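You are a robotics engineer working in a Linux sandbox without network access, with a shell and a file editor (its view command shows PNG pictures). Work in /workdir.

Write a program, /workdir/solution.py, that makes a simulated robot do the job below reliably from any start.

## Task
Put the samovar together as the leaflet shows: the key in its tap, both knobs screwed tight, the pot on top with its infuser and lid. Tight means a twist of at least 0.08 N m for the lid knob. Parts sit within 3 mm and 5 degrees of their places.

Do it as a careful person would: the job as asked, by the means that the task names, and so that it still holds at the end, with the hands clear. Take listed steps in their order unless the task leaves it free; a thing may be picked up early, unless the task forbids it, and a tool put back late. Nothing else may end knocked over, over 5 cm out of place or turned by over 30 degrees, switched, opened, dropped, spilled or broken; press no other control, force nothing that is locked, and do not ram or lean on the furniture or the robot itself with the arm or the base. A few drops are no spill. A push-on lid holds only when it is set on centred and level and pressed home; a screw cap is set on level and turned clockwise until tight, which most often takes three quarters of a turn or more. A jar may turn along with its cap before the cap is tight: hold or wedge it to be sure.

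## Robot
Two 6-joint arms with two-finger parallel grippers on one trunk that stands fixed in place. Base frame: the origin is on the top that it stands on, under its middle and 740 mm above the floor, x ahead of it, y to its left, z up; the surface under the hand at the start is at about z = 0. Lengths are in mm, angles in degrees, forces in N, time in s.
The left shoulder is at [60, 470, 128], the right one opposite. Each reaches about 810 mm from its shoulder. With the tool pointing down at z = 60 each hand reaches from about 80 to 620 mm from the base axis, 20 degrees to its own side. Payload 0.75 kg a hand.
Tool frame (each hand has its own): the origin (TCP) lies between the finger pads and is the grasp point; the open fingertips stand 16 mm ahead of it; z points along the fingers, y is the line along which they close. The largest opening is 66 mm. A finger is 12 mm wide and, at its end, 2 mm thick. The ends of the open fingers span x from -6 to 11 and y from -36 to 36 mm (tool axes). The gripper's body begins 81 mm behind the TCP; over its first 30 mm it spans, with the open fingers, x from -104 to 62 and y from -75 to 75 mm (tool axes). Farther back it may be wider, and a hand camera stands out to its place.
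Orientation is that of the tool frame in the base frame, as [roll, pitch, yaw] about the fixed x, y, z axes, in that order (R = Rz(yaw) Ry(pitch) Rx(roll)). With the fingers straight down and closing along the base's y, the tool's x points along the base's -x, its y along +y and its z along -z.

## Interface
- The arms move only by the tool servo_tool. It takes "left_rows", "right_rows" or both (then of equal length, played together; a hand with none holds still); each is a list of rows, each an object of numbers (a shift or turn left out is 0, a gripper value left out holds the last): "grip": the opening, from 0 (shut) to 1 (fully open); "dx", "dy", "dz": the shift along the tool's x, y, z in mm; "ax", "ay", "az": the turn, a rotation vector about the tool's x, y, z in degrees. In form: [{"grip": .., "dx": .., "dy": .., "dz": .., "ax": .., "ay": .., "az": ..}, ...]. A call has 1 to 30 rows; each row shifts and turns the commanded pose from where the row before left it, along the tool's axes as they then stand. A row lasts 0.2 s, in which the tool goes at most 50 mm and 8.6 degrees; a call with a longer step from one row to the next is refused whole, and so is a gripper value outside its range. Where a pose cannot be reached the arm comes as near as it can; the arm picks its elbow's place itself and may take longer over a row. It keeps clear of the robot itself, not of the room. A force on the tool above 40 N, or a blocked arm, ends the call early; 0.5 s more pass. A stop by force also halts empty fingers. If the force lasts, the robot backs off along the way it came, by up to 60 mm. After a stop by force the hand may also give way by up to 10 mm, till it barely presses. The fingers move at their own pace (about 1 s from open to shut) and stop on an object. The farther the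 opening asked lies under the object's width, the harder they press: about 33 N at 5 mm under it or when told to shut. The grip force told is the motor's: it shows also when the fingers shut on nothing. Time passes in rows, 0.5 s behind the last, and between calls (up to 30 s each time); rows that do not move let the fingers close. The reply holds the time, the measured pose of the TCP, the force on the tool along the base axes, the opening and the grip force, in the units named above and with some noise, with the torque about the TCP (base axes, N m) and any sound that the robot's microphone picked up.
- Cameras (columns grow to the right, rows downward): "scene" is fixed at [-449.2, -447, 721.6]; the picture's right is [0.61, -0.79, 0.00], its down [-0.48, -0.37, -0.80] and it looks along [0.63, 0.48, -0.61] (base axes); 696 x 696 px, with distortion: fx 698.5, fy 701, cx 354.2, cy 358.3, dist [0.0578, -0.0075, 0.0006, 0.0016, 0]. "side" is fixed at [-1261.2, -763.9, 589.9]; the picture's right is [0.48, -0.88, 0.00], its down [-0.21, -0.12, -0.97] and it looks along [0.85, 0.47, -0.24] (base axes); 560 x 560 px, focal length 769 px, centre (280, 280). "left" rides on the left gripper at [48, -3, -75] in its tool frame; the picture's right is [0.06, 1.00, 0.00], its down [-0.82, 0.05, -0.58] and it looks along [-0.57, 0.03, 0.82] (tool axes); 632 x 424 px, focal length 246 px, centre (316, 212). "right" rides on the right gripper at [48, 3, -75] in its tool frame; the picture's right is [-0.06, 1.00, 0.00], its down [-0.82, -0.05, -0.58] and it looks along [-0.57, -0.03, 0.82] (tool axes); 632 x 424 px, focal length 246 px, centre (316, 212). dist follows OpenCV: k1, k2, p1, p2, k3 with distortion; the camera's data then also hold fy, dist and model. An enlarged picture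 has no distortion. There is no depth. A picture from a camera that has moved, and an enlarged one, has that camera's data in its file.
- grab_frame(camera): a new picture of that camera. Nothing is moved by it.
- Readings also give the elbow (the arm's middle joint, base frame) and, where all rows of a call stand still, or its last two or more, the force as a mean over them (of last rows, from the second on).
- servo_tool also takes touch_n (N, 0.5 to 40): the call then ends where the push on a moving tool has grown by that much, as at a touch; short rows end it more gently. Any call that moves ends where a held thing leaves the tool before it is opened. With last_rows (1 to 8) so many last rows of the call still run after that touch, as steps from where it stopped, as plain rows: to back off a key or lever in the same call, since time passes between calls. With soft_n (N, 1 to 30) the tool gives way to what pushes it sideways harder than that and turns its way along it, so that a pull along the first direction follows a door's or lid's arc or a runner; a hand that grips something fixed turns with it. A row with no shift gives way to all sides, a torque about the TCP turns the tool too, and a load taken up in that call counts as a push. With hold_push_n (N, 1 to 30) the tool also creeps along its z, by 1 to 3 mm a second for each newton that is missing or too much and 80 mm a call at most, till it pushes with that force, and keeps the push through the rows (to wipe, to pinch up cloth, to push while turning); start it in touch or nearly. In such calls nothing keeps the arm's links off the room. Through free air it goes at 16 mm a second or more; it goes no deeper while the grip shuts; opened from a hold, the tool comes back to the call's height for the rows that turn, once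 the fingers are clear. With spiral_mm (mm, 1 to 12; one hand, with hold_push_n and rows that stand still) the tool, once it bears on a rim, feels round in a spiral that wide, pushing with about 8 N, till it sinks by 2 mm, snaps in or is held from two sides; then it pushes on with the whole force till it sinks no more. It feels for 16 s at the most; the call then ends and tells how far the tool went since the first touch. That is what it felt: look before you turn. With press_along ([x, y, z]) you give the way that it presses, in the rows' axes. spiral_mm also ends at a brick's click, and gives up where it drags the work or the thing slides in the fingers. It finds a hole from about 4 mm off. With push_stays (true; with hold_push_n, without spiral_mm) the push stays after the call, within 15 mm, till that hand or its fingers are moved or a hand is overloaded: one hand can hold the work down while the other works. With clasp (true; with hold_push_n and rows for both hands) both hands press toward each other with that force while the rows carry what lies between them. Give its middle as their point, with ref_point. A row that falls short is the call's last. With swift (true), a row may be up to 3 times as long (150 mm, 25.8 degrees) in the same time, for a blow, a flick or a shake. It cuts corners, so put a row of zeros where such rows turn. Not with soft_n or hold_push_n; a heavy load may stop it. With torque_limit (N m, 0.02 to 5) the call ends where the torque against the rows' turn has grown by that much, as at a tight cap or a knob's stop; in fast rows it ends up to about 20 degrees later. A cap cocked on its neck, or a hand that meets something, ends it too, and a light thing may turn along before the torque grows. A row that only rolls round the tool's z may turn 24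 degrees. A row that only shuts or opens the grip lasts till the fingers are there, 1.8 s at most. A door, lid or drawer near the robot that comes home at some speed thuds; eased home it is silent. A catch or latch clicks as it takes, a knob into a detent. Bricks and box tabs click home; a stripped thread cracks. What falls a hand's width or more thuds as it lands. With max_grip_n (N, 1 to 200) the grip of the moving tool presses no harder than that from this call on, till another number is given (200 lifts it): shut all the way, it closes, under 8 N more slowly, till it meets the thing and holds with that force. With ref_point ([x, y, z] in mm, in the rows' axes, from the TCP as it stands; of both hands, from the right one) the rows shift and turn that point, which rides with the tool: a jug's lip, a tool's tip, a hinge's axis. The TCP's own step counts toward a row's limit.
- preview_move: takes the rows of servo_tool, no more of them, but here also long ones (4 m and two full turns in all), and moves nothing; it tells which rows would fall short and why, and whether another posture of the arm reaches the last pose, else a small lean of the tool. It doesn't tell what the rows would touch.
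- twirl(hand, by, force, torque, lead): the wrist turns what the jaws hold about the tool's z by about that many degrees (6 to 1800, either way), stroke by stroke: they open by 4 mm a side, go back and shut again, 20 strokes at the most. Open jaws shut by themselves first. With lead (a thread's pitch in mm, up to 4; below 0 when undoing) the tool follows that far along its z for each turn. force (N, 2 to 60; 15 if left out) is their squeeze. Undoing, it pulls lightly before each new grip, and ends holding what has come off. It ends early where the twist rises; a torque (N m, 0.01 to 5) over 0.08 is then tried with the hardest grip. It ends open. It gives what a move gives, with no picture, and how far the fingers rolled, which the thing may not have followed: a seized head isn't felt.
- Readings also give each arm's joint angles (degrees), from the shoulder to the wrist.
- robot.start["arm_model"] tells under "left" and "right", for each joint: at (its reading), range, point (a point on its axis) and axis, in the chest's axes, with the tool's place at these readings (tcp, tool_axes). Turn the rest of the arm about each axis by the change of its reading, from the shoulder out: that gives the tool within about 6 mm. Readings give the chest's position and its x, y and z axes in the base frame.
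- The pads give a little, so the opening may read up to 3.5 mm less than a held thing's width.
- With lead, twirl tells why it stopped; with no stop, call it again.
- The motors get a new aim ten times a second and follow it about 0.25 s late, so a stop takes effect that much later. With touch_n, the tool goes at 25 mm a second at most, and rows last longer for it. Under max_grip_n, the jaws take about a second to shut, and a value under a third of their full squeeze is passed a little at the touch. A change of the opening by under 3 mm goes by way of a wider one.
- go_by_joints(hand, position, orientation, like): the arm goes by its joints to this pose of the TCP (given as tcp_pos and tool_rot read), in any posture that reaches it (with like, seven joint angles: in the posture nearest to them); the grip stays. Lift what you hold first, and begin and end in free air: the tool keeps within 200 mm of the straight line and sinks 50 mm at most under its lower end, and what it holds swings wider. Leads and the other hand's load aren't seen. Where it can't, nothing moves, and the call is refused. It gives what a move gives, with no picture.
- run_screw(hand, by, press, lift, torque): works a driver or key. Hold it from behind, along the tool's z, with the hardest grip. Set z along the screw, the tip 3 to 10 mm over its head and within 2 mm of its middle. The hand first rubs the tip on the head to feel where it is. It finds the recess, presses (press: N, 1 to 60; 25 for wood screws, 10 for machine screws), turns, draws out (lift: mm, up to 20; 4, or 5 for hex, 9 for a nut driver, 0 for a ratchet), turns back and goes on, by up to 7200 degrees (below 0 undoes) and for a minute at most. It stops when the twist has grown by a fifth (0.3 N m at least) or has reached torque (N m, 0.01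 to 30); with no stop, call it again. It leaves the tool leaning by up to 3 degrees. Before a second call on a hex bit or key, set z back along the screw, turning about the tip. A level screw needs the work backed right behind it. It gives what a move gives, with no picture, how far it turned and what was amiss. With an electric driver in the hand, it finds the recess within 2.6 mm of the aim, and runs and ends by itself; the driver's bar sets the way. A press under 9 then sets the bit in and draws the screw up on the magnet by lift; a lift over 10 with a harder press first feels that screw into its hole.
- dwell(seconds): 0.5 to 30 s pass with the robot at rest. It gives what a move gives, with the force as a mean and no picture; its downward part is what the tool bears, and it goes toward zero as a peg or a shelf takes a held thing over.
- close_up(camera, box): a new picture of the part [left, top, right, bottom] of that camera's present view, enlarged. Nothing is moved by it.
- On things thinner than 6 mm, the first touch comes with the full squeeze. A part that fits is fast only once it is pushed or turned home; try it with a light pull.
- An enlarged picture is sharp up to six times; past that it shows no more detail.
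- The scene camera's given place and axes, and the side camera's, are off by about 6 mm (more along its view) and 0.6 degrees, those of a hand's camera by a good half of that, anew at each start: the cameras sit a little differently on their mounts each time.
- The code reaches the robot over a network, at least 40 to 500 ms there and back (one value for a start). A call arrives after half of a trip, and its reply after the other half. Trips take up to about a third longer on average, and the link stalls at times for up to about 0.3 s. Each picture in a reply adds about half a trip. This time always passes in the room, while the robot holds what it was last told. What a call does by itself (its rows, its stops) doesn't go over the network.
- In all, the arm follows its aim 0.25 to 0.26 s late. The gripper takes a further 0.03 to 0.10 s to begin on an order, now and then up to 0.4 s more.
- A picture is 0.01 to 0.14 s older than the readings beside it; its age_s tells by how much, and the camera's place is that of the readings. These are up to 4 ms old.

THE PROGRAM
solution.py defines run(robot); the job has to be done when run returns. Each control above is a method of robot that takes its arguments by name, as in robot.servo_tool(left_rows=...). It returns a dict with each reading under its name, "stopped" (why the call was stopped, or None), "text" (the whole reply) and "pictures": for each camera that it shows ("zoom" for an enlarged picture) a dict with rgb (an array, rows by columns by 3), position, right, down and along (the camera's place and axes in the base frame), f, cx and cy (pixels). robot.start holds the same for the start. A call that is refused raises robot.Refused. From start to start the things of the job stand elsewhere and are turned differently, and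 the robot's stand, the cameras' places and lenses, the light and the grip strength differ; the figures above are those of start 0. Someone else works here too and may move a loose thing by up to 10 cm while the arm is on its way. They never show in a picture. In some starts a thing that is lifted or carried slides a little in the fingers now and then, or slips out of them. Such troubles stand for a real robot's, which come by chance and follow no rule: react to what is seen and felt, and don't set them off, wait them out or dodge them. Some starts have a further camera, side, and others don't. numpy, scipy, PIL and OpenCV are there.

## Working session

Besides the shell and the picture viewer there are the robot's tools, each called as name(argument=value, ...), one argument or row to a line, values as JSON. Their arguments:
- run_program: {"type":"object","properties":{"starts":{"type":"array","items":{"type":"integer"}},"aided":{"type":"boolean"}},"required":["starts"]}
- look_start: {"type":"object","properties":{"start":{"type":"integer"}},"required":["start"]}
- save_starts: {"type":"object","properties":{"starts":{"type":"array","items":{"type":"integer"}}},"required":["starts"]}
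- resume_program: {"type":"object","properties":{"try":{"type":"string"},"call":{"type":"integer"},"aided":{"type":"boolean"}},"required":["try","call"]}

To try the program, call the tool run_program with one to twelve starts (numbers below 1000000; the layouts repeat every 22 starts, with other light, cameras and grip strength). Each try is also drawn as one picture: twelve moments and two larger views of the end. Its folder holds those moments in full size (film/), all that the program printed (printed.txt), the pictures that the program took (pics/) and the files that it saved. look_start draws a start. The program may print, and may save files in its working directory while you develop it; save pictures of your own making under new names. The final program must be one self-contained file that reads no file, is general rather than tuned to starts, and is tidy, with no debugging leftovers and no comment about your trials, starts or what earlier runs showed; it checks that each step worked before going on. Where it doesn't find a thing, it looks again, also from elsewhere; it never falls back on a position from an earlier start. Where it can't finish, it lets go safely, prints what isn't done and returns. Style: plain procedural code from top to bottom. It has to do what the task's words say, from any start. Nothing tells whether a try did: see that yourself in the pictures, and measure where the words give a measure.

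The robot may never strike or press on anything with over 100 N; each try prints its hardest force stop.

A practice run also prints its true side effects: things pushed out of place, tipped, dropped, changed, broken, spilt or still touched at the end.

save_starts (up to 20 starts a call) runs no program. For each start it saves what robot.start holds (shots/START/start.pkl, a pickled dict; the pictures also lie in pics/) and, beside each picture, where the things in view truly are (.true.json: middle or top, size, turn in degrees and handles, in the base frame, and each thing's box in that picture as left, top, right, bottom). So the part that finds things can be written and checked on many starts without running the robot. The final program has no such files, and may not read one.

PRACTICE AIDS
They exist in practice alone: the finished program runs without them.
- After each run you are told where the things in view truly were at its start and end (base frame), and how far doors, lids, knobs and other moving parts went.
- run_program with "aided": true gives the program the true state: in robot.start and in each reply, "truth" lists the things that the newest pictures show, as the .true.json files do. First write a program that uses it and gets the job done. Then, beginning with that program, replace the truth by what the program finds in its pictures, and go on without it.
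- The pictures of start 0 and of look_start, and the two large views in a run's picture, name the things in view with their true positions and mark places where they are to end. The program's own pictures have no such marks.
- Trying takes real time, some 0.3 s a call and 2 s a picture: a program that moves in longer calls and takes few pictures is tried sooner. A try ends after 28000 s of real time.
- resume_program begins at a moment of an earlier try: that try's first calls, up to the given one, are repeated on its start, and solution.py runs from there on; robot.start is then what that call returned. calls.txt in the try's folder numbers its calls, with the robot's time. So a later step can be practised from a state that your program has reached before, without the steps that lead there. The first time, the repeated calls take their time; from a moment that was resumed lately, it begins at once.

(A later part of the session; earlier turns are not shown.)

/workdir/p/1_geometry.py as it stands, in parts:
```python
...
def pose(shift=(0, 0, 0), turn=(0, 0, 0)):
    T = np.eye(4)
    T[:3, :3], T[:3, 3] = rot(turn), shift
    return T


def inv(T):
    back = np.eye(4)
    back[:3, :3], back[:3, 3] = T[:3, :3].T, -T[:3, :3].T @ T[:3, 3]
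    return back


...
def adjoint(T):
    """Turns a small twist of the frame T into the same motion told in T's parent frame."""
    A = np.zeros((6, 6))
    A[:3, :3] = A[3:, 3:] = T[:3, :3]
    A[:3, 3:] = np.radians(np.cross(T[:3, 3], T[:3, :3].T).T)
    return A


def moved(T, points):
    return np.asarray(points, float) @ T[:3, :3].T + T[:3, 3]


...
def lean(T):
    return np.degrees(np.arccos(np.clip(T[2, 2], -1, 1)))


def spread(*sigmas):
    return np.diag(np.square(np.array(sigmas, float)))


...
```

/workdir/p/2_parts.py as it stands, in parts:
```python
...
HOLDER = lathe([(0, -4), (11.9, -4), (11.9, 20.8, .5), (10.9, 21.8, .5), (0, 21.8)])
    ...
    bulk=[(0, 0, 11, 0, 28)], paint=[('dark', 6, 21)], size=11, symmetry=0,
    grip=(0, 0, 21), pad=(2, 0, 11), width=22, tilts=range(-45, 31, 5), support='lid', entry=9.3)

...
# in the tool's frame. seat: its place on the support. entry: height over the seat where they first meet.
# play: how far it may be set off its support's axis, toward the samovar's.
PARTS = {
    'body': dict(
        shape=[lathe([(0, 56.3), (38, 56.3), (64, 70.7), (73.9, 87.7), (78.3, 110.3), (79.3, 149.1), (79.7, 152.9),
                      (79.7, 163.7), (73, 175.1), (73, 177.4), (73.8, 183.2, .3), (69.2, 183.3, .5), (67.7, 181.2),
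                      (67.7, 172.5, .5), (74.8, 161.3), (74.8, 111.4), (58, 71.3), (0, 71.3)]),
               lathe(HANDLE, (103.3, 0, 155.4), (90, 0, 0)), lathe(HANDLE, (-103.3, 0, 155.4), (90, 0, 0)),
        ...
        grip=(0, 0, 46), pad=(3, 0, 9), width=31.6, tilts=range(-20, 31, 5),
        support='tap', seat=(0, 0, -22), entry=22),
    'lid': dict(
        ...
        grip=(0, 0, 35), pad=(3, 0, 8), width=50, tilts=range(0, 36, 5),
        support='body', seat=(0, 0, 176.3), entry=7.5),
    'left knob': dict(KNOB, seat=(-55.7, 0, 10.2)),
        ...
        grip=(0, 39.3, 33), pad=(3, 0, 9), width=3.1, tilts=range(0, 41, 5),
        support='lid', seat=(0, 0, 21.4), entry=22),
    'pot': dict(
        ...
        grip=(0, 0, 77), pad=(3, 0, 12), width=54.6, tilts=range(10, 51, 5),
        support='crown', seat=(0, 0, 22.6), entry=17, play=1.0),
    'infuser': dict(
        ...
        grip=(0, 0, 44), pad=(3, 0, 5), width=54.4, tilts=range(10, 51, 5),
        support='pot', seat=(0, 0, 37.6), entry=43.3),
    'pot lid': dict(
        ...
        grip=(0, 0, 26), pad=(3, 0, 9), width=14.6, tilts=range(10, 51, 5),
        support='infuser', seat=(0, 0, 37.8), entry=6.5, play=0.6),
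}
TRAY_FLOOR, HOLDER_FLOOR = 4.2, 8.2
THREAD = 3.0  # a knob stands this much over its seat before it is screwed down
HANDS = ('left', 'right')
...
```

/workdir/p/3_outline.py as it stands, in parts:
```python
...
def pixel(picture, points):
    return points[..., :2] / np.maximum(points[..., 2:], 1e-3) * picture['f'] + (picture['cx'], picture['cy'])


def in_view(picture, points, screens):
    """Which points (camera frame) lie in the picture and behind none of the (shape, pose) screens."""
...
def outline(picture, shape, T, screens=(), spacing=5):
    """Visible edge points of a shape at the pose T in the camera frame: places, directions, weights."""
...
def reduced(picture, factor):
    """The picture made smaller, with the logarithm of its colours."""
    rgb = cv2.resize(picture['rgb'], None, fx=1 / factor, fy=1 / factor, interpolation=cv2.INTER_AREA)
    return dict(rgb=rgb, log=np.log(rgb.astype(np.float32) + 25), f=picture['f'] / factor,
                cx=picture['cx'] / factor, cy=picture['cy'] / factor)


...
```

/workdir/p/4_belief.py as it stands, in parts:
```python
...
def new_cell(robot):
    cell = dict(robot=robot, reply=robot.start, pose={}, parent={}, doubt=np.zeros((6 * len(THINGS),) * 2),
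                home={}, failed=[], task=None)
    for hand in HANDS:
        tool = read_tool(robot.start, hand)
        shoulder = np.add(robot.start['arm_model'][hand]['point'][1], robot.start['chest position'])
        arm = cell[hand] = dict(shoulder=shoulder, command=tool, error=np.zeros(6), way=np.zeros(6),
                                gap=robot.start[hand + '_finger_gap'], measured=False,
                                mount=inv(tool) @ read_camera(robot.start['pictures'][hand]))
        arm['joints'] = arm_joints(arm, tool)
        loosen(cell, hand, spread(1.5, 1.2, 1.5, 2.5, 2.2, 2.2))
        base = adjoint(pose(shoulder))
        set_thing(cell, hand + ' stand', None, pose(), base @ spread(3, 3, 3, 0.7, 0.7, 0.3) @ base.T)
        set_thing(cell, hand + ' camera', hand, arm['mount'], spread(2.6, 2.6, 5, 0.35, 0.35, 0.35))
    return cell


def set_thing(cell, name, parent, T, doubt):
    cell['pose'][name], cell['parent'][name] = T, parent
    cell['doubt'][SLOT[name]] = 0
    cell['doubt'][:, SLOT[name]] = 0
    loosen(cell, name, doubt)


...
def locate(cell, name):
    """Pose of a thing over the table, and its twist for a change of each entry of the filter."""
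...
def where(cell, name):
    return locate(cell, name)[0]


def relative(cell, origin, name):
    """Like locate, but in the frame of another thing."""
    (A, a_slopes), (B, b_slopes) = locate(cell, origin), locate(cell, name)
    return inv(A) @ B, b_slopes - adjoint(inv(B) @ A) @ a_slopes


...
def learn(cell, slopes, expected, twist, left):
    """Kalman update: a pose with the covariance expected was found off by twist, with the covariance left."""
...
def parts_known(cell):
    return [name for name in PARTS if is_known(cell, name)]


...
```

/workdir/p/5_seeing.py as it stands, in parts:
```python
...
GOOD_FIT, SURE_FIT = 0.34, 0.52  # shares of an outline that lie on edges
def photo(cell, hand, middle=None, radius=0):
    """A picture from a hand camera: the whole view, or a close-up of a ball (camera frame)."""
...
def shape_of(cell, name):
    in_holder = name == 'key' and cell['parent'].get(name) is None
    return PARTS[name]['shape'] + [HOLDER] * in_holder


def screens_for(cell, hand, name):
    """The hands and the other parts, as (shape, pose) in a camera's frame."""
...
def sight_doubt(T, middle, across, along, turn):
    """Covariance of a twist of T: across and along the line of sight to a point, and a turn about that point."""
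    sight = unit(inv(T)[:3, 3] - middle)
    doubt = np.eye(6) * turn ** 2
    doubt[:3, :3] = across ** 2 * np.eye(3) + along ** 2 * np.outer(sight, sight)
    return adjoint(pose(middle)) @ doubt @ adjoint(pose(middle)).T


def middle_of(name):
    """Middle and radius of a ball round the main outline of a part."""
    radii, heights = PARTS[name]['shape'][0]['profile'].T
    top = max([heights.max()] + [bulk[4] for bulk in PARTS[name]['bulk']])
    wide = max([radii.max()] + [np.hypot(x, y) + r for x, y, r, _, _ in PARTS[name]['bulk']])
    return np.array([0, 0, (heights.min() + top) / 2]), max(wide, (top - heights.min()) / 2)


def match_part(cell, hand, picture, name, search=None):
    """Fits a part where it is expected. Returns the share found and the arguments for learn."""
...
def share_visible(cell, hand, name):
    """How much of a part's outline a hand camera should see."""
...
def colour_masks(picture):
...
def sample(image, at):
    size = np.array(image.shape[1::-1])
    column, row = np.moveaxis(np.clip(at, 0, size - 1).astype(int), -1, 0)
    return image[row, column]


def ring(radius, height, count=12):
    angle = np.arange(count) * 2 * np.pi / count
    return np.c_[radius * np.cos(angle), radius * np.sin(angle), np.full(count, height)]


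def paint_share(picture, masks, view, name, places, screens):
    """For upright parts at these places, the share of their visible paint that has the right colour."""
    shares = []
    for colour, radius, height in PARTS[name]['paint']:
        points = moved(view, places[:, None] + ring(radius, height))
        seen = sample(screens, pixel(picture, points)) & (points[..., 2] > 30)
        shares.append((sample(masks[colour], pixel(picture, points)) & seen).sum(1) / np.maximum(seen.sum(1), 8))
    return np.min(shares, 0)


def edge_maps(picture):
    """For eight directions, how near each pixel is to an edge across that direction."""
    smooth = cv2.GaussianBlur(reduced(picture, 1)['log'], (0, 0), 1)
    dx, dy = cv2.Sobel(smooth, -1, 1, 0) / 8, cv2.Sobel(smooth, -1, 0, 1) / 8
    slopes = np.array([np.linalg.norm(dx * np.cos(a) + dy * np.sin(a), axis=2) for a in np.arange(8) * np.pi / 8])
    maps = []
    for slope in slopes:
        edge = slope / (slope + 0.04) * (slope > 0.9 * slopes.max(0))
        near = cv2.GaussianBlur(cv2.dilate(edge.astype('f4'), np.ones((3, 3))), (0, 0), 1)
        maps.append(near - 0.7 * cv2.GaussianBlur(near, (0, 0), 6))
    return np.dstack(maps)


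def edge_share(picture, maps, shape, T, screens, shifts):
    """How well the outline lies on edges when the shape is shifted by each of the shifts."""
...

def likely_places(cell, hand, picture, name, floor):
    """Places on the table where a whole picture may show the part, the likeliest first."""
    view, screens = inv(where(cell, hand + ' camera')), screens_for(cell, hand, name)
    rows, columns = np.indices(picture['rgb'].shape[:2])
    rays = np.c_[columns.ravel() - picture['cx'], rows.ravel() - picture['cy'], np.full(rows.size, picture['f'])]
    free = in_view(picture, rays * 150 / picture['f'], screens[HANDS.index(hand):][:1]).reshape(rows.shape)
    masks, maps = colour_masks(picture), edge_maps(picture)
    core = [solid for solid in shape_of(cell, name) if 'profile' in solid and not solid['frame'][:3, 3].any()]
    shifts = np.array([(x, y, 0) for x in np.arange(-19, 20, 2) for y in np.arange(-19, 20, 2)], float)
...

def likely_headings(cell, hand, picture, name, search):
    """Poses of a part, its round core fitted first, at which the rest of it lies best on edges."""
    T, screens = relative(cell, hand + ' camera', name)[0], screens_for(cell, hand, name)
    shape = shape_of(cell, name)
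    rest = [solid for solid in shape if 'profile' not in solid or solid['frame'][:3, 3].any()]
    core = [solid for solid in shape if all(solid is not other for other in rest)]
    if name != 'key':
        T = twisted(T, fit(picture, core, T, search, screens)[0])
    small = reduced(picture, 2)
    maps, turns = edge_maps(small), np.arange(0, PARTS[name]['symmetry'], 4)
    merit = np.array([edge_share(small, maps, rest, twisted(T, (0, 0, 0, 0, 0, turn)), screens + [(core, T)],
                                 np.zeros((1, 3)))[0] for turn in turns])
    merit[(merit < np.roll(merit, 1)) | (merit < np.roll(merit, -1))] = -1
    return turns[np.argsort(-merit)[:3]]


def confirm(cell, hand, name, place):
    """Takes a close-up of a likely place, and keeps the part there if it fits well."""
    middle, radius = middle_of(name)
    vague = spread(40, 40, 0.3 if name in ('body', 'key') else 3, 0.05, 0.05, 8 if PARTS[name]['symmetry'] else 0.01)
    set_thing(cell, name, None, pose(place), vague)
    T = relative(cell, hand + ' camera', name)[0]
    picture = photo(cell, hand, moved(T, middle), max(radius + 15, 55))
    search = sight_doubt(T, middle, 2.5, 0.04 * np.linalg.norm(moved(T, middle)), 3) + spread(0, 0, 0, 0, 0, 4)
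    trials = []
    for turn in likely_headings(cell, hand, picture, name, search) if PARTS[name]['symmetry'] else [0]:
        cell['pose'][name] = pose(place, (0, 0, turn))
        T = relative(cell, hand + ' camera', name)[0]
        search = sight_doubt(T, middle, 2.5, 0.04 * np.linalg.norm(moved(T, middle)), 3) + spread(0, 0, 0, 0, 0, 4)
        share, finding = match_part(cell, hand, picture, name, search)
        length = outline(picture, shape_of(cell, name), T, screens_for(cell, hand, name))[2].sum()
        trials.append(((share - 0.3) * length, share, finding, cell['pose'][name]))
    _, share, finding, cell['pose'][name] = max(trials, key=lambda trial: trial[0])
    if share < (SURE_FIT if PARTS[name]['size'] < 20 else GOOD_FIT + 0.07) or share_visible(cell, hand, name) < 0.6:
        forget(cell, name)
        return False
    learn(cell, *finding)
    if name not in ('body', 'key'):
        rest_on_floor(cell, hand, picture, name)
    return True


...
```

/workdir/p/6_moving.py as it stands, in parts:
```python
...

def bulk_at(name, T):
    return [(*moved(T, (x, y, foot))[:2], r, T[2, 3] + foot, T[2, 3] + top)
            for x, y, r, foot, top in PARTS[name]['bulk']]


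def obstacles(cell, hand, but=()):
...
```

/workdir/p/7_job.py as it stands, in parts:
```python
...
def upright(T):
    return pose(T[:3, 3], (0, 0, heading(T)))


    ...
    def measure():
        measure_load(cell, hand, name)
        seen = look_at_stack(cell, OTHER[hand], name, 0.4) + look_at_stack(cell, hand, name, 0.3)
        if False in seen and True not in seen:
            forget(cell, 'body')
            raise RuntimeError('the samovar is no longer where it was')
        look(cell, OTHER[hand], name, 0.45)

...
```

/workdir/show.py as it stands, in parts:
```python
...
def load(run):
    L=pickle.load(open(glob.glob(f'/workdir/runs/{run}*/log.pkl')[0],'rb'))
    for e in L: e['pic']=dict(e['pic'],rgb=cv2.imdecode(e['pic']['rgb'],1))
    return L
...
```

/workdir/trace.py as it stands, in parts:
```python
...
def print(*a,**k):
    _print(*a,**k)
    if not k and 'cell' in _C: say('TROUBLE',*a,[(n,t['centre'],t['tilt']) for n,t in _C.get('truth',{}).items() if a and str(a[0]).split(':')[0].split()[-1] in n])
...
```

```bash
cd /workdir && python - <<'E'
import pickle,re,glob
for s in (0,1,2,5,6,8,10,11,13,12):
    L=pickle.load(open(f'runs/022_start{s}/log.pkl','rb')) if glob.glob(f'runs/022_start{s}/log.pkl') else None
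    print('start',s)
    for l in open(f'runs/022_start{s}/trace.txt'):
        if 'DROP' in l or ('TROUBLE' in l and 'File' not in l and '^^' not in l): print('  ',l.strip()[:110])
    if L: print('    ',[(n[-8:],[round(c) for c in t['centre']],t['tilt']) for n,t in L[-1]['truth'].items() if t['tilt']>3 and 'leaf' not in n])
E
grep "plan left right knob" runs/022_start12/trace.txt; grep -c "robot's body" runs/022_start12/trace.txt
```

```text
start 0
   [60] DROP key 15 32 [ 55.2 144.  149.6] ['heard: thud']
   [199] DROP left knob 7 19 [139.9 183.3 137.8] ['heard: thud']
   [264] DROP right knob 9 32 [123.7 171.9 152.9] ['heard: thud']
   [402] DROP infuser 20 31 [ 350.  -102.6  318.1] ['heard: thud']
     [('tap key', [233, 130, 9], 99), (' infuser', [580, -178, 25], 83), ('id knob7', [173, 209, 14], 79), ('id knob8', [101, 146, 14], 180)]
start 1
   [60] DROP key 9 17 [ 90.3  87.8 135.3] ['heard: thud']
   [117] DROP lid 1 22 [208.3 248.7  54.8] []
   [160] TROUBLE left knob it is no longer where it was
   [216] DROP right knob 5 32 [110.2 256.9 102.1] ['heard: thud']
   [217] TROUBLE crown no grip is in reach
start 2
   [95] DROP key 29 34 [114.1  41.5 146.4] []
   [209] TROUBLE left knob it is no longer where it was
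   [264] DROP right knob 9 34 [ 45.3 169.9 156.2] ['heard: thud']
   [289] DROP crown 18 23 [224.9  -5.5 250.7] []
     [('tap key', [107, 118, 9], 99), ('ar crown', [241, -7, 220], 49), ('id knob7', [73, 194, 15], 90)]
start 5
   [64] DROP key 25 33 [ 84.8  39.5 176.6] ['heard: thud']
   [119] DROP lid 17 23 [240.9  51.4 219.9] []
     [('tap key', [128, 64, 9], 99), ('ovar lid', [375, 180, 28], 163)]
start 6
   [101] DROP key 30 32 [143.1 -11.7 130.3] []
   [233] DROP left knob 1 21 [ 75.8 298.3  54.1] []
   [286] DROP right knob 26 33 [244.1 -43.8 283.8] ['heard: thud']
   [312] DROP crown 1 25 [  83.1 -295.1   54.8] []
start 8
   [62] DROP key 11 16 [107.4  36.3 129. ] []
   [198] DROP left knob 8 19 [136.3 161.9 149.2] ['heard: thud']
   [275] DROP right knob 18 33 [152.2  21.6 301.3] []
   [349] DROP pot 10 27 [ 310.9 -192.   245.5] ['heard: thud']
start 10
   [62] DROP key 13 32 [ 42.6 147.8 155.7] ['heard: thud']
   [202] DROP left knob 11 20 [187.4 135.4 196.1] ['heard: thud']
   [279] DROP right knob 24 34 [203.5 -38.2 350. ] ['heard: thud, thud, thud', 'heard: thud, thud']
   [299] DROP crown 8 25 [  81.9 -199.1  194.9] []
     [('tap key', [100, 226, 31], 153), ('ar crown', [74, -201, 33], 23), ('id knob7', [-466, 542, -729], 90), ('id knob8', [180, 103, 10], 79)]
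start 11
   [63] DROP key 4 32 [ 54.6 216.3  74.5] ['heard: thud']
   [180] TROUBLE left knob it is no longer where it was
   [233] DROP right knob 24 32 [206.  -10.2 305.1] []
   [252] DROP crown 12 24 [ 181.5 -136.7  222. ] ['heard: thud']
     [('tap key', [79, 429, -731], 99), ('ar crown', [132, -5, 20], 180), ('id knob7', [225, -64, 167], 116)]
start 13
   [62] DROP key 9 33 [ -9.9 224.  118. ] ['heard: thud']
   [195] DROP left knob 12 20 [153.2 135.2 200.6] ['heard: thud']
   [263] DROP right knob 19 37 [ 91.4  57.6 231.8] ['heard: thud, thud']
   [281] DROP crown 27 31 [236.2  24.6 239.2] []
     [('tap key', [8, 251, 13], 99), ('ar crown', [214, 8, 220], 47)]
start 12
   [60] DROP key 11 36 [ 51.6 195.5 141.3] ['heard: thud']
   [170] DROP left knob 14 20 [192.7 118.5 216.7] ['heard: thud']
   [229] DROP right knob 11 34 [ 83.8 153.1 135.3] ['heard: thud']
   [248] DROP crown 9 23 [ 153.9 -159.7  182.2] ['heard: thud']
     [('tap key', [5, 125, 9], 99), ('ar crown', [194, -177, 24], 180), ('id knob7', [216, 112, 15], 141), ('id knob8', [239, 136, 10], 79)]
[205] plan left right knob tilt 30 joints [-89.6   4.4 134.5  -3.9  70.8   3.2]
7
```

```bash
cd /workdir && cp -r p p_before_tipped && python - <<'E'
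def sub(f,a,b):
    s=open(f).read(); assert s.count(a)==1,(f,a,s.count(a)); open(f,'w').write(s.replace(a,b))
def between(f,a,b,new):
    s=open(f).read(); i=s.index(a); j=s.index(b,i) if b else len(s); open(f,'w').write(s[:i]+new+s[j:])
P='p/2_parts.py'
sub(P,"support='lid', entry=9.3)","support='lid', entry=9.3,\n    lies=(84, 141, 180), rights=10, pinches=[((0, 0, 21), 22, range(35, 146, 5))])")
sub(P,"# play: how far it may be set off its support's axis, toward the samovar's.\n",
"""# play: how far it may be set off its support's axis, toward the samovar's.
# lies: tilts about its x at which it rests after a fall. rights: tilt from which it drops back upright.
# pinches: (point, width, tilts) of the grips for a fallen part.
""")
sub(P,"support='tap', seat=(0, 0, -22), entry=22),","support='tap', seat=(0, 0, -22), entry=22,\n        lies=(99,), rights=-1, pinches=[((0, 0, 46), 31.6, range(50, 111, 5))]),")
sub(P,"support='body', seat=(0, 0, 176.3), entry=7.5),","support='body', seat=(0, 0, 176.3), entry=7.5,\n        lies=(9,), rights=20, pinches=[((0, 0, 35), 50, range(0, 41, 5))]),")
sub(P,"support='lid', seat=(0, 0, 21.4), entry=22),","support='lid', seat=(0, 0, 21.4), entry=22,\n        lies=(18, 61, 90, 180), rights=88,\n        pinches=[((0, 39.3, 33), 3.1, range(15, 51, 5)), ((0, 0, 9), 57, range(100, 146, 5))]),")
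sub(P,"support='crown', seat=(0, 0, 22.6), entry=17, play=1.0),","support='crown', seat=(0, 0, 22.6), entry=17, play=1.0,\n        lies=(66, -66, 95, -95), rights=15, pinches=[((0, 0, 77), 54.6, range(20, 71, 5))]),")
sub(P,"support='pot', seat=(0, 0, 37.6), entry=43.3),","support='pot', seat=(0, 0, 37.6), entry=43.3,\n        lies=(15, 83, 180), rights=20,\n        pinches=[((0, 0, 44), 54.4, range(35, 91, 5)), ((0, 0, 8), 46, range(125, 146, 5))]),")
sub(P,"support='infuser', seat=(0, 0, 37.8), entry=6.5, play=0.6),","support='infuser', seat=(0, 0, 37.8), entry=6.5, play=0.6,\n        lies=(20, 134), rights=65,\n        pinches=[((0, 0, 26), 14.6, range(0, 51, 5)), ((0, 0, 7.6), 55, range(80, 136, 5))]),")
sub(P,"THREAD = 3.0","FALLEN = 25  # a part that leans more than this has to be stood up\nTHREAD = 3.0")
sub('p/4_belief.py',"home={}, failed=[], task=None)","lost={}, emptied=[], failed=[], task=None, width=0)")
S='p/5_seeing.py'
sub(S,"in_holder = name == 'key' and cell['parent'].get(name) is None","in_holder = name == 'key' and cell['parent'][name] is None and lean(cell['pose'][name]) < FALLEN")
between(S,"def paint_share(","def edge_maps(",'''def corners_of(name):
    """Points that span a part."""
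    return np.vstack([moved(solid['frame'], np.vstack([ring(r, z, 24) for r, z in solid['profile']])
                            if 'profile' in solid else solid['corners']) for solid in PARTS[name]['shape']])


def resting(name, T, spot, corners):
    """The pose T shifted so that the part's middle is over a spot and the lowest of the corners level with it."""
    return pose(np.subtract(spot, (*moved(T, middle_of(name)[0])[:2], moved(T, corners)[:, 2].min()))) @ T


def ways_to_rest(cell, name):
    """The poses over the table's origin to search for: upright and, once a part has been lost, fallen over."""
    poses = [pose((0, 0, dict(body=0, key=HOLDER_FLOOR).get(name, TRAY_FLOOR)))]
    if name in cell['lost']:
        corners = corners_of(name)
        poses += [resting(name, pose(turn=(0, 0, turn)) @ pose(turn=(tilt, 0, 0)), (0, 0, TRAY_FLOOR / 2), corners)
                  for tilt in PARTS[name]['lies'] for turn in range(0, 360, 15 if 30 < abs(tilt) < 180 else 45)]
    return poses


def paint_share(picture, masks, name, T, shifts, free):
    """For a part at T (camera frame) with each of the shifts, the share of its paint that has the right colour."""
    shares = []
    for colour, radius, height in PARTS[name]['paint']:
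        points = moved(T, shifts[:, None] + ring(radius, height))
        seen = sample(free, pixel(picture, points)) & (points[..., 2] > 30)
        shares.append((sample(masks[colour], pixel(picture, points)) & seen).sum(1) / np.maximum(seen.sum(1), 8))
    return shares


''')
between(S,"def likely_places(","def likely_headings(",'''def is_taken(cell, name, places):
    """Which places (x, y) on the table belong to the robot or to another part."""
    taken = [((0, 0), 65)] + [(cell[hand]['shoulder'][:2], 65) for hand in HANDS]
    taken += [(where(cell, other)[:2, 3], 0.8 * (PARTS[name]['size'] + PARTS[other]['size']))
              for other in parts_known(cell)
              if other != name and cell['parent'][other] is None and {other, name} != {'key', 'holder'}]
    return np.any([np.linalg.norm(places - middle, axis=1) < radius for middle, radius in taken], 0)


def likely_poses(cell, hand, picture, name, squares):
    """Poses at which a picture may show the part on these 40 mm squares of the table, the likeliest first."""
    view, screens = inv(where(cell, hand + ' camera')), screens_for(cell, hand, name)
    rows, columns = np.indices(picture['rgb'].shape[:2])
    rays = np.c_[columns.ravel() - picture['cx'], rows.ravel() - picture['cy'], np.full(rows.size, picture['f'])]
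    free = in_view(picture, rays * 150 / picture['f'], screens[HANDS.index(hand):][:1]).reshape(rows.shape)
    masks, maps, rests = colour_masks(picture), edge_maps(picture), ways_to_rest(cell, name)
    shape = PARTS[name]['shape']
    core = [solid for solid in shape if 'profile' in solid and not solid['frame'][:3, 3].any()]
    grid = np.array([(x, y, 0) for x in np.arange(-19, 20, 2) for y in np.arange(-19, 20, 2)], float)
    found = []
    for x, y in squares:
        if np.linalg.norm(moved(view, (x, y, 0))) > 254 + 3 * PARTS[name]['size']:
            continue
        steps = grid[~is_taken(cell, name, grid[:, :2] + (x, y))]
        for rest in rests:
            T, shifts = view @ pose((x, y, 0)) @ rest, steps @ rest[:3, :3]
            shares = paint_share(picture, masks, name, T, shifts, free)
            solids, share = (shape, shares[0]) if lean(rest) else (core + [HOLDER] * (name == 'key'), np.min(shares, 0))
            good = share > 0.55
            if good.any():
                merit = edge_share(picture, maps, solids, T, screens, shifts[good]) * share[good]
                found.append((merit.max(), pose(steps[good][merit.argmax()] + (x, y, 0)) @ rest))
    return [T for merit, T in sorted(found, key=lambda item: -item[0]) if merit > 0.04]


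def three_apart(poses, measure, least):
    """The first three poses that differ by at least so much in a measure."""
    kept = []
    for T in poses:
        if len(kept) < 3 and all(np.linalg.norm(measure(T) - measure(other)) > least for other in kept):
            kept.append(T)
    return kept


''')
between(S,"def confirm(",None,'''def suppose(cell, hand, name, guess):
    """Enters a guessed pose of a loose part, and returns how widely to search round it."""
    rise, tilt, turn = (40, 8, 7) if lean(guess) else (0.3 if name in ('body', 'key') else 3, 0.05, 3)
    set_thing(cell, name, None, guess, spread(40, 40, rise, tilt, tilt, 8 if PARTS[name]['symmetry'] else 0.01))
    T, middle = relative(cell, hand + ' camera', name)[0], middle_of(name)[0]
    return sight_doubt(T, middle, 2.5, 0.04 * np.linalg.norm(moved(T, middle)), turn) + spread(0, 0, 0, 0, 0, 4)


def confirm(cell, hand, name, guess):
    """Takes a close-up of a likely pose, and keeps the part there if it fits well."""
    middle, radius = middle_of(name)
    seen = moved(inv(where(cell, hand + ' camera')) @ guess, middle)
    picture, guesses = photo(cell, hand, seen, max(radius + 15, 55)), [guess]
    if name in cell['lost']:
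        small = reduced(picture, max(picture['f'] / seen[2] / 1.6, 1))
        poses = likely_poses(cell, hand, small, name, [moved(guess, middle)[:2]]) + guesses
        guesses = [T for T in poses if not lean(T)][:1] + three_apart(filter(lean, poses), lambda T: T[:3, :3], 0.7)
    if PARTS[name]['symmetry'] and not lean(guesses[0]):
        turns = likely_headings(cell, hand, picture, name, suppose(cell, hand, name, guesses[0]))
        guesses[:1] = [guesses[0] @ pose(turn=(0, 0, turn)) for turn in turns]
    trials = []
    for guess in guesses:
        share, finding = match_part(cell, hand, picture, name, suppose(cell, hand, name, guess))
        T = relative(cell, hand + ' camera', name)[0]
        length = outline(picture, shape_of(cell, name), T, screens_for(cell, hand, name))[2].sum()
        trials.append(((share - 0.3 - 0.04 * (lean(guess) > 0)) * length, share, finding, guess))
    _, share, finding, guess = max(trials, key=lambda trial: trial[0])
    suppose(cell, hand, name, guess)
    if share < (SURE_FIT if PARTS[name]['size'] < 20 else GOOD_FIT + 0.07) or share_visible(cell, hand, name) < 0.6:
        forget(cell, name)
        return False
    learn(cell, *finding)
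    if name not in ('body', 'key') or lean(guess):
        rest_on_floor(cell, hand, picture, name)
    return True


def rest_on_floor(cell, hand, picture, name):
    """Tells by the colour round a part whether it rests on a tray or on the table."""
    T, slopes = locate(cell, name)
    corners = moved(T, corners_of(name))
    foot = corners[corners[:, 2].argmin()]
    points = ring(PARTS[name]['size'] + 5, foot[2], 36) + moved(T, middle_of(name)[0]) * (1, 1, 0)
    points = moved(inv(where(cell, hand + ' camera')), points)
    points = points[in_view(picture, points, screens_for(cell, hand, None))]
    green = sample(colour_masks(picture)['green'], pixel(picture, points)).sum() / max(len(points), 1)
    slopes = (adjoint(pose(-foot) @ T) @ slopes)[2:3]
    expected = slopes @ cell['doubt'] @ slopes.T + (0.3 if lean(T) < 2 else 1.5) ** 2
    learn(cell, slopes, expected, np.array([TRAY_FLOOR * (green > 0.3) - foot[2]]), np.zeros((1, 1)))


def forget(cell, name):
    del cell['pose'][name], cell['parent'][name]


def lose(cell, name):
    """Gives up the pose of a part that has gone or fallen, but keeps where to look first."""
    cell['lost'][name] = where(cell, name)[:2, 3]
    forget(cell, name)


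def spot(cell, hand, names):
    """Searches the present view for those of the parts that are not known."""
    picture = photo(cell, hand)
    squares = [(x, y) for x in range(-60, 521, 40) for y in range(-480, 481, 40)]
    for name in names:
        if name not in cell['pose']:
            poses = likely_poses(cell, hand, picture, name, squares)
            for guess in three_apart(poses, lambda T: moved(T, middle_of(name)[0])[:2], 15):
                if confirm(cell, hand, name, guess):
                    break
''')
M='p/6_moving.py'
sub(M,'''def bulk_at(name, T):
    return''','''def bulk_at(name, T):
    if lean(T) > FALLEN:
        corners, middle = moved(T, corners_of(name)), moved(T, middle_of(name)[0])[:2]
        return [(*middle, np.linalg.norm(corners[:, :2] - middle, axis=1).max(), *np.sort(corners[:, 2])[[0, -1]])]
    return''')
E
python - <<'E'
import json
T=json.load(open('/workdir/shots/3/pics/000_scene.true.json'))
print([(t['name'],t['size']) for t in T['things'] if 'tray' in t['name']])
E
```

```text
[('green tray', [210.0, 290.0, 13.0]), ('green tray', [210.0, 290.0, 30.0])]
```

```bash
cd /workdir; ls; wc -l p/*; cat build.sh; cat trace.py
```

```text
build.sh
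dev.py
drop_stat.py
mock.py
p
p_before_tipped
pics
runs
sh2.py
shots
show.py
solution.py
src
start0
t1.py
t10.py
t11.py
t12.py
t13.py
t14.py
t15.py
t16.py
t17.py
t18.py
t19.py
t2.py
t20.py
t21.py
t22.py
t3.py
t4.py
t5.py
t6.py
t7.py
t8.py
t9.py
tools_m.py
tr.sh
trace.py
v
v1.py
v2.py
   78 p/1_geometry.py
  139 p/2_parts.py
  195 p/3_outline.py
  151 p/4_belief.py
  320 p/5_seeing.py
  239 p/6_moving.py
  524 p/7_job.py
 1646 total
#!/bin/bash
cd /workdir; cat p/[0-9]_*.py > solution.py; [ "$1" = final ] || cat trace.py >> solution.py; python -c "import ast;ast.parse(open('solution.py').read())"


# ---- development tracing
import pickle as _pk, traceback as _tb
np.set_printoptions(precision=1,suppress=True,linewidth=200)
_LOG=[]; _C={}; _OUT=open('trace.txt','w')
def say(*a): print(f"[{_C.get('n',0)}]",*a,file=_OUT,flush=True)
def _wrap(name,after=None,before=None):
    f=globals()[name]
    def g(*a,**k):
        if before: before(*a,**k)
        r=f(*a,**k)
        if after: after(r,*a,**k)
        return r
    globals()[name]=g
def _photo(r,cell,hand,*a): _C['pic']=_C.get('pic',-1)+1; r['id']=_C['pic']
def _match(r,cell,hand,picture,name,search=None):
    sh,(sl,ex,tw,left)=r; T=relative(cell,hand+' camera',name)[0]
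    sig=float(np.sqrt(tw@np.linalg.inv(ex)@tw)); W=where(cell,name)[:3,:3]
    say(f"  see {hand} {name} #{len(_LOG)} share {sh:.2f} sig {sig:.1f} d",W@tw[:3],W@tw[3:],'search' if search is not None else '')
    view=inv(where(cell,hand+' camera'))
    _LOG.append(dict(hand=hand,name=name,pid=picture['id'],pic=dict(picture,rgb=cv2.imencode('.jpg',picture['rgb'],[1,97,cv2.IMWRITE_JPEG_SAMPLING_FACTOR,cv2.IMWRITE_JPEG_SAMPLING_FACTOR_444])[1]),T=T,fit=twisted(T,tw),expected=ex,share=sh,search=search,parent=dict(cell['parent']),truth=dict(_C.get('truth',{})),call=_C.get('n',0),
        poses={n:view@where(cell,n) for n in parts_known(cell)+list(HANDS)},view=view,gaps={h:cell[h]['gap'] for h in HANDS},joints=cell[hand]['joints'].copy(),way=cell[hand]['way'].copy()))
_wrap('photo',_photo); _wrap('match_part',_match)
_wrap('look',lambda r,c,h,n,*a: r is None and say('  unseen',h,n))
_wrap('look_at_fingers',lambda r,c,h: say('fingers',h,r,between(c[h]['mount'],c['pose'][h+' camera'])))
_wrap('confirm',lambda r,c,h,n,p: say('confirm',h,n,r,p,(where(c,n)[:3,3],round(heading(where(c,n)),1)) if r else ''))
_wrap('plan_grip',lambda r,c,h,n: say('plan',h,n,'tilt',round(np.degrees(np.arcsin(r[2,0]))),'joints',joints_for(c,h,where(c,n)@r)))
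_wrap('plan_turn',lambda r,c,h,n,s: r is not None and say('turn',h,n,round(heading(r)),'joints',joints_for(c,h,s@r@inv(c['pose'][n]))))
_wrap('travel',lambda r,c,h,g: say('travel',h,g[:3,3],'miss',between(where(c,h),g)))
_wrap('settle',lambda r,c,h,g,p,*a: say('settle',_C['n']-_C['n0'],'miss',between(where(c,h)@p,g)),lambda *a:_C.update(n0=_C['n']))
_wrap('set_gap',lambda r,c,h,g: say('gap',h,round(g,1),c[h]['gap'],c['reply'][h+'_gripper_force']))
def _steer(r,c,h,m,p):
    if _C.get('seat') is not None: say('   low',between(_C['seat'],where(c,h)@p),c['reply'][h+'_mean force'])
_wrap('steer',_steer)
_wrap('lower',lambda r,*a:(_C.update(seat=None),say('lowered',round(r,1))),lambda c,h,n,s,*a,**k:_C.update(seat=s))
_cs=check_seat
def check_seat(c,h,n,place):
    try: _cs(c,h,n,place)
    finally:
        if n in c['pose']: say('SEAT',n,between(place,where(c,n))[[0,1,2,5]],'lean',round(lean(where(c,n)),1),'lidyaw',round(heading(c['pose']['lid']),1),'TRUTH',' '.join(f"{k.split()[-1][:5]}:{t['centre'][0]:.0f},{t['centre'][1]:.0f},{t['foot_top_z'][0]:.0f}/{t['yaw']:.0f}/{t['tilt']}" for k,t in _C.get('truth',{}).items() if t['centre'][2]>90 and 'leaflet' not in k))
_wrap('new_cell',lambda r,rb:_C.update(cell=r))
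_DR=[]
def _tk(c):
    T=_C.get('truth',{}); k=[t for n,t in T.items() if 'knob' in n and t['centre'][2]>150]; h=where(c,c['task'][0])[:3,3]
    k=min(k,key=lambda t:np.linalg.norm(t['centre']-h)) if k else dict(yaw=0)
    return f"lid {T['samovar lid']['yaw']-T['brass samovar']['yaw']:.0f} knob {(k['yaw']-T['samovar lid']['yaw'])%360:.0f}" if 'samovar lid' in T else ''
def _drive(r,c,h,ps,**k):
    a=c[h]; rp=c['reply']; _DR.append(dict(call=_C['n'],hand=h,n=len(ps),cmd=arm_joints(a,a['command']),q=a['joints'].copy(),way=a['way'].copy(),err=a['error'].copy(),f=rp.get(h+'_mean force',rp[h+'_ft_force']),tq=rp[h+'_wrist_torque'],t=rp.get('t')))
    if _C.get('rolling'): say('ROLL' if k else 'roll','STOP' if r else '',round(a['joints'][5],1),round(twist_felt(c,h),3),'fz',round(_DR[-1]['f'][2]),_tk(c))
_wrap('drive',_drive)
_wrap('roll_on',lambda r,*a:_C.update(rolling=0),lambda *a:_C.update(rolling=1))
_wrap('let_go',lambda r,c,h,n:_C.update(rolling=0))
_wrap('look_at_lid',lambda r,c,h: say('LID',between(pose(PARTS['lid']['seat']),c['pose']['lid']),[(t['centre'],t['yaw']) for n,t in _C.get('truth',{}).items() if n in('samovar lid','brass samovar','tap key')]))
_print=print
def print(*a,**k):
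    _print(*a,**k)
    if not k and 'cell' in _C: say('TROUBLE',*a,[(n,t['centre'],t['tilt']) for n,t in _C.get('truth',{}).items() if a and str(a[0]).split(':')[0].split()[-1] in n])
_run=run
class _Spy:
    def __init__(s,r): s.r=r; s.start=r.start; s.Refused=r.Refused
    def __getattr__(s,k):
        def f(**a):
            _C['n']=_C.get('n',0)+1; r=getattr(s.r,k)(**a)
            T=_C.setdefault('truth',{}); new=r.get('truth') or []
            if any(t['name']=='lid knob' for t in new): [T.pop(n) for n in list(T) if 'knob' in n]
            for i,t in enumerate(new): T[t['name']+(str(i) if t['name']=='lid knob' else '')]=t
            odd=[l for l in r['text'].split('\n') if not l.startswith(('t:','left_','right_','chest ','left joints allow','right joints allow')) and 'f, cx and cy' not in l and l.strip()]
            if (r['stopped'] or odd) and k!='grab_frame': say('!!',k,r['stopped'],odd)
            if k=='twirl': say('twirl',a,r[a['hand']+'_tcp_pos'],r[a['hand']+'_tool_rot'],r[a['hand']+'_finger_gap'])
            return r
        return f
def run(robot):
    try: _run(_Spy(robot))
    except Exception: say(_tb.format_exc()); print(_tb.format_exc()[-300:])
    c=_C['cell']; say('END',{n:(where(c,n)[:3,3].round(1).tolist(),round(heading(where(c,n)),1)) for n in parts_known(c)},[c[h]['error'] for h in HANDS])
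    _pk.dump(_LOG,open('log.pkl','wb')); _pk.dump(_DR,open('drive.pkl','wb'))
```

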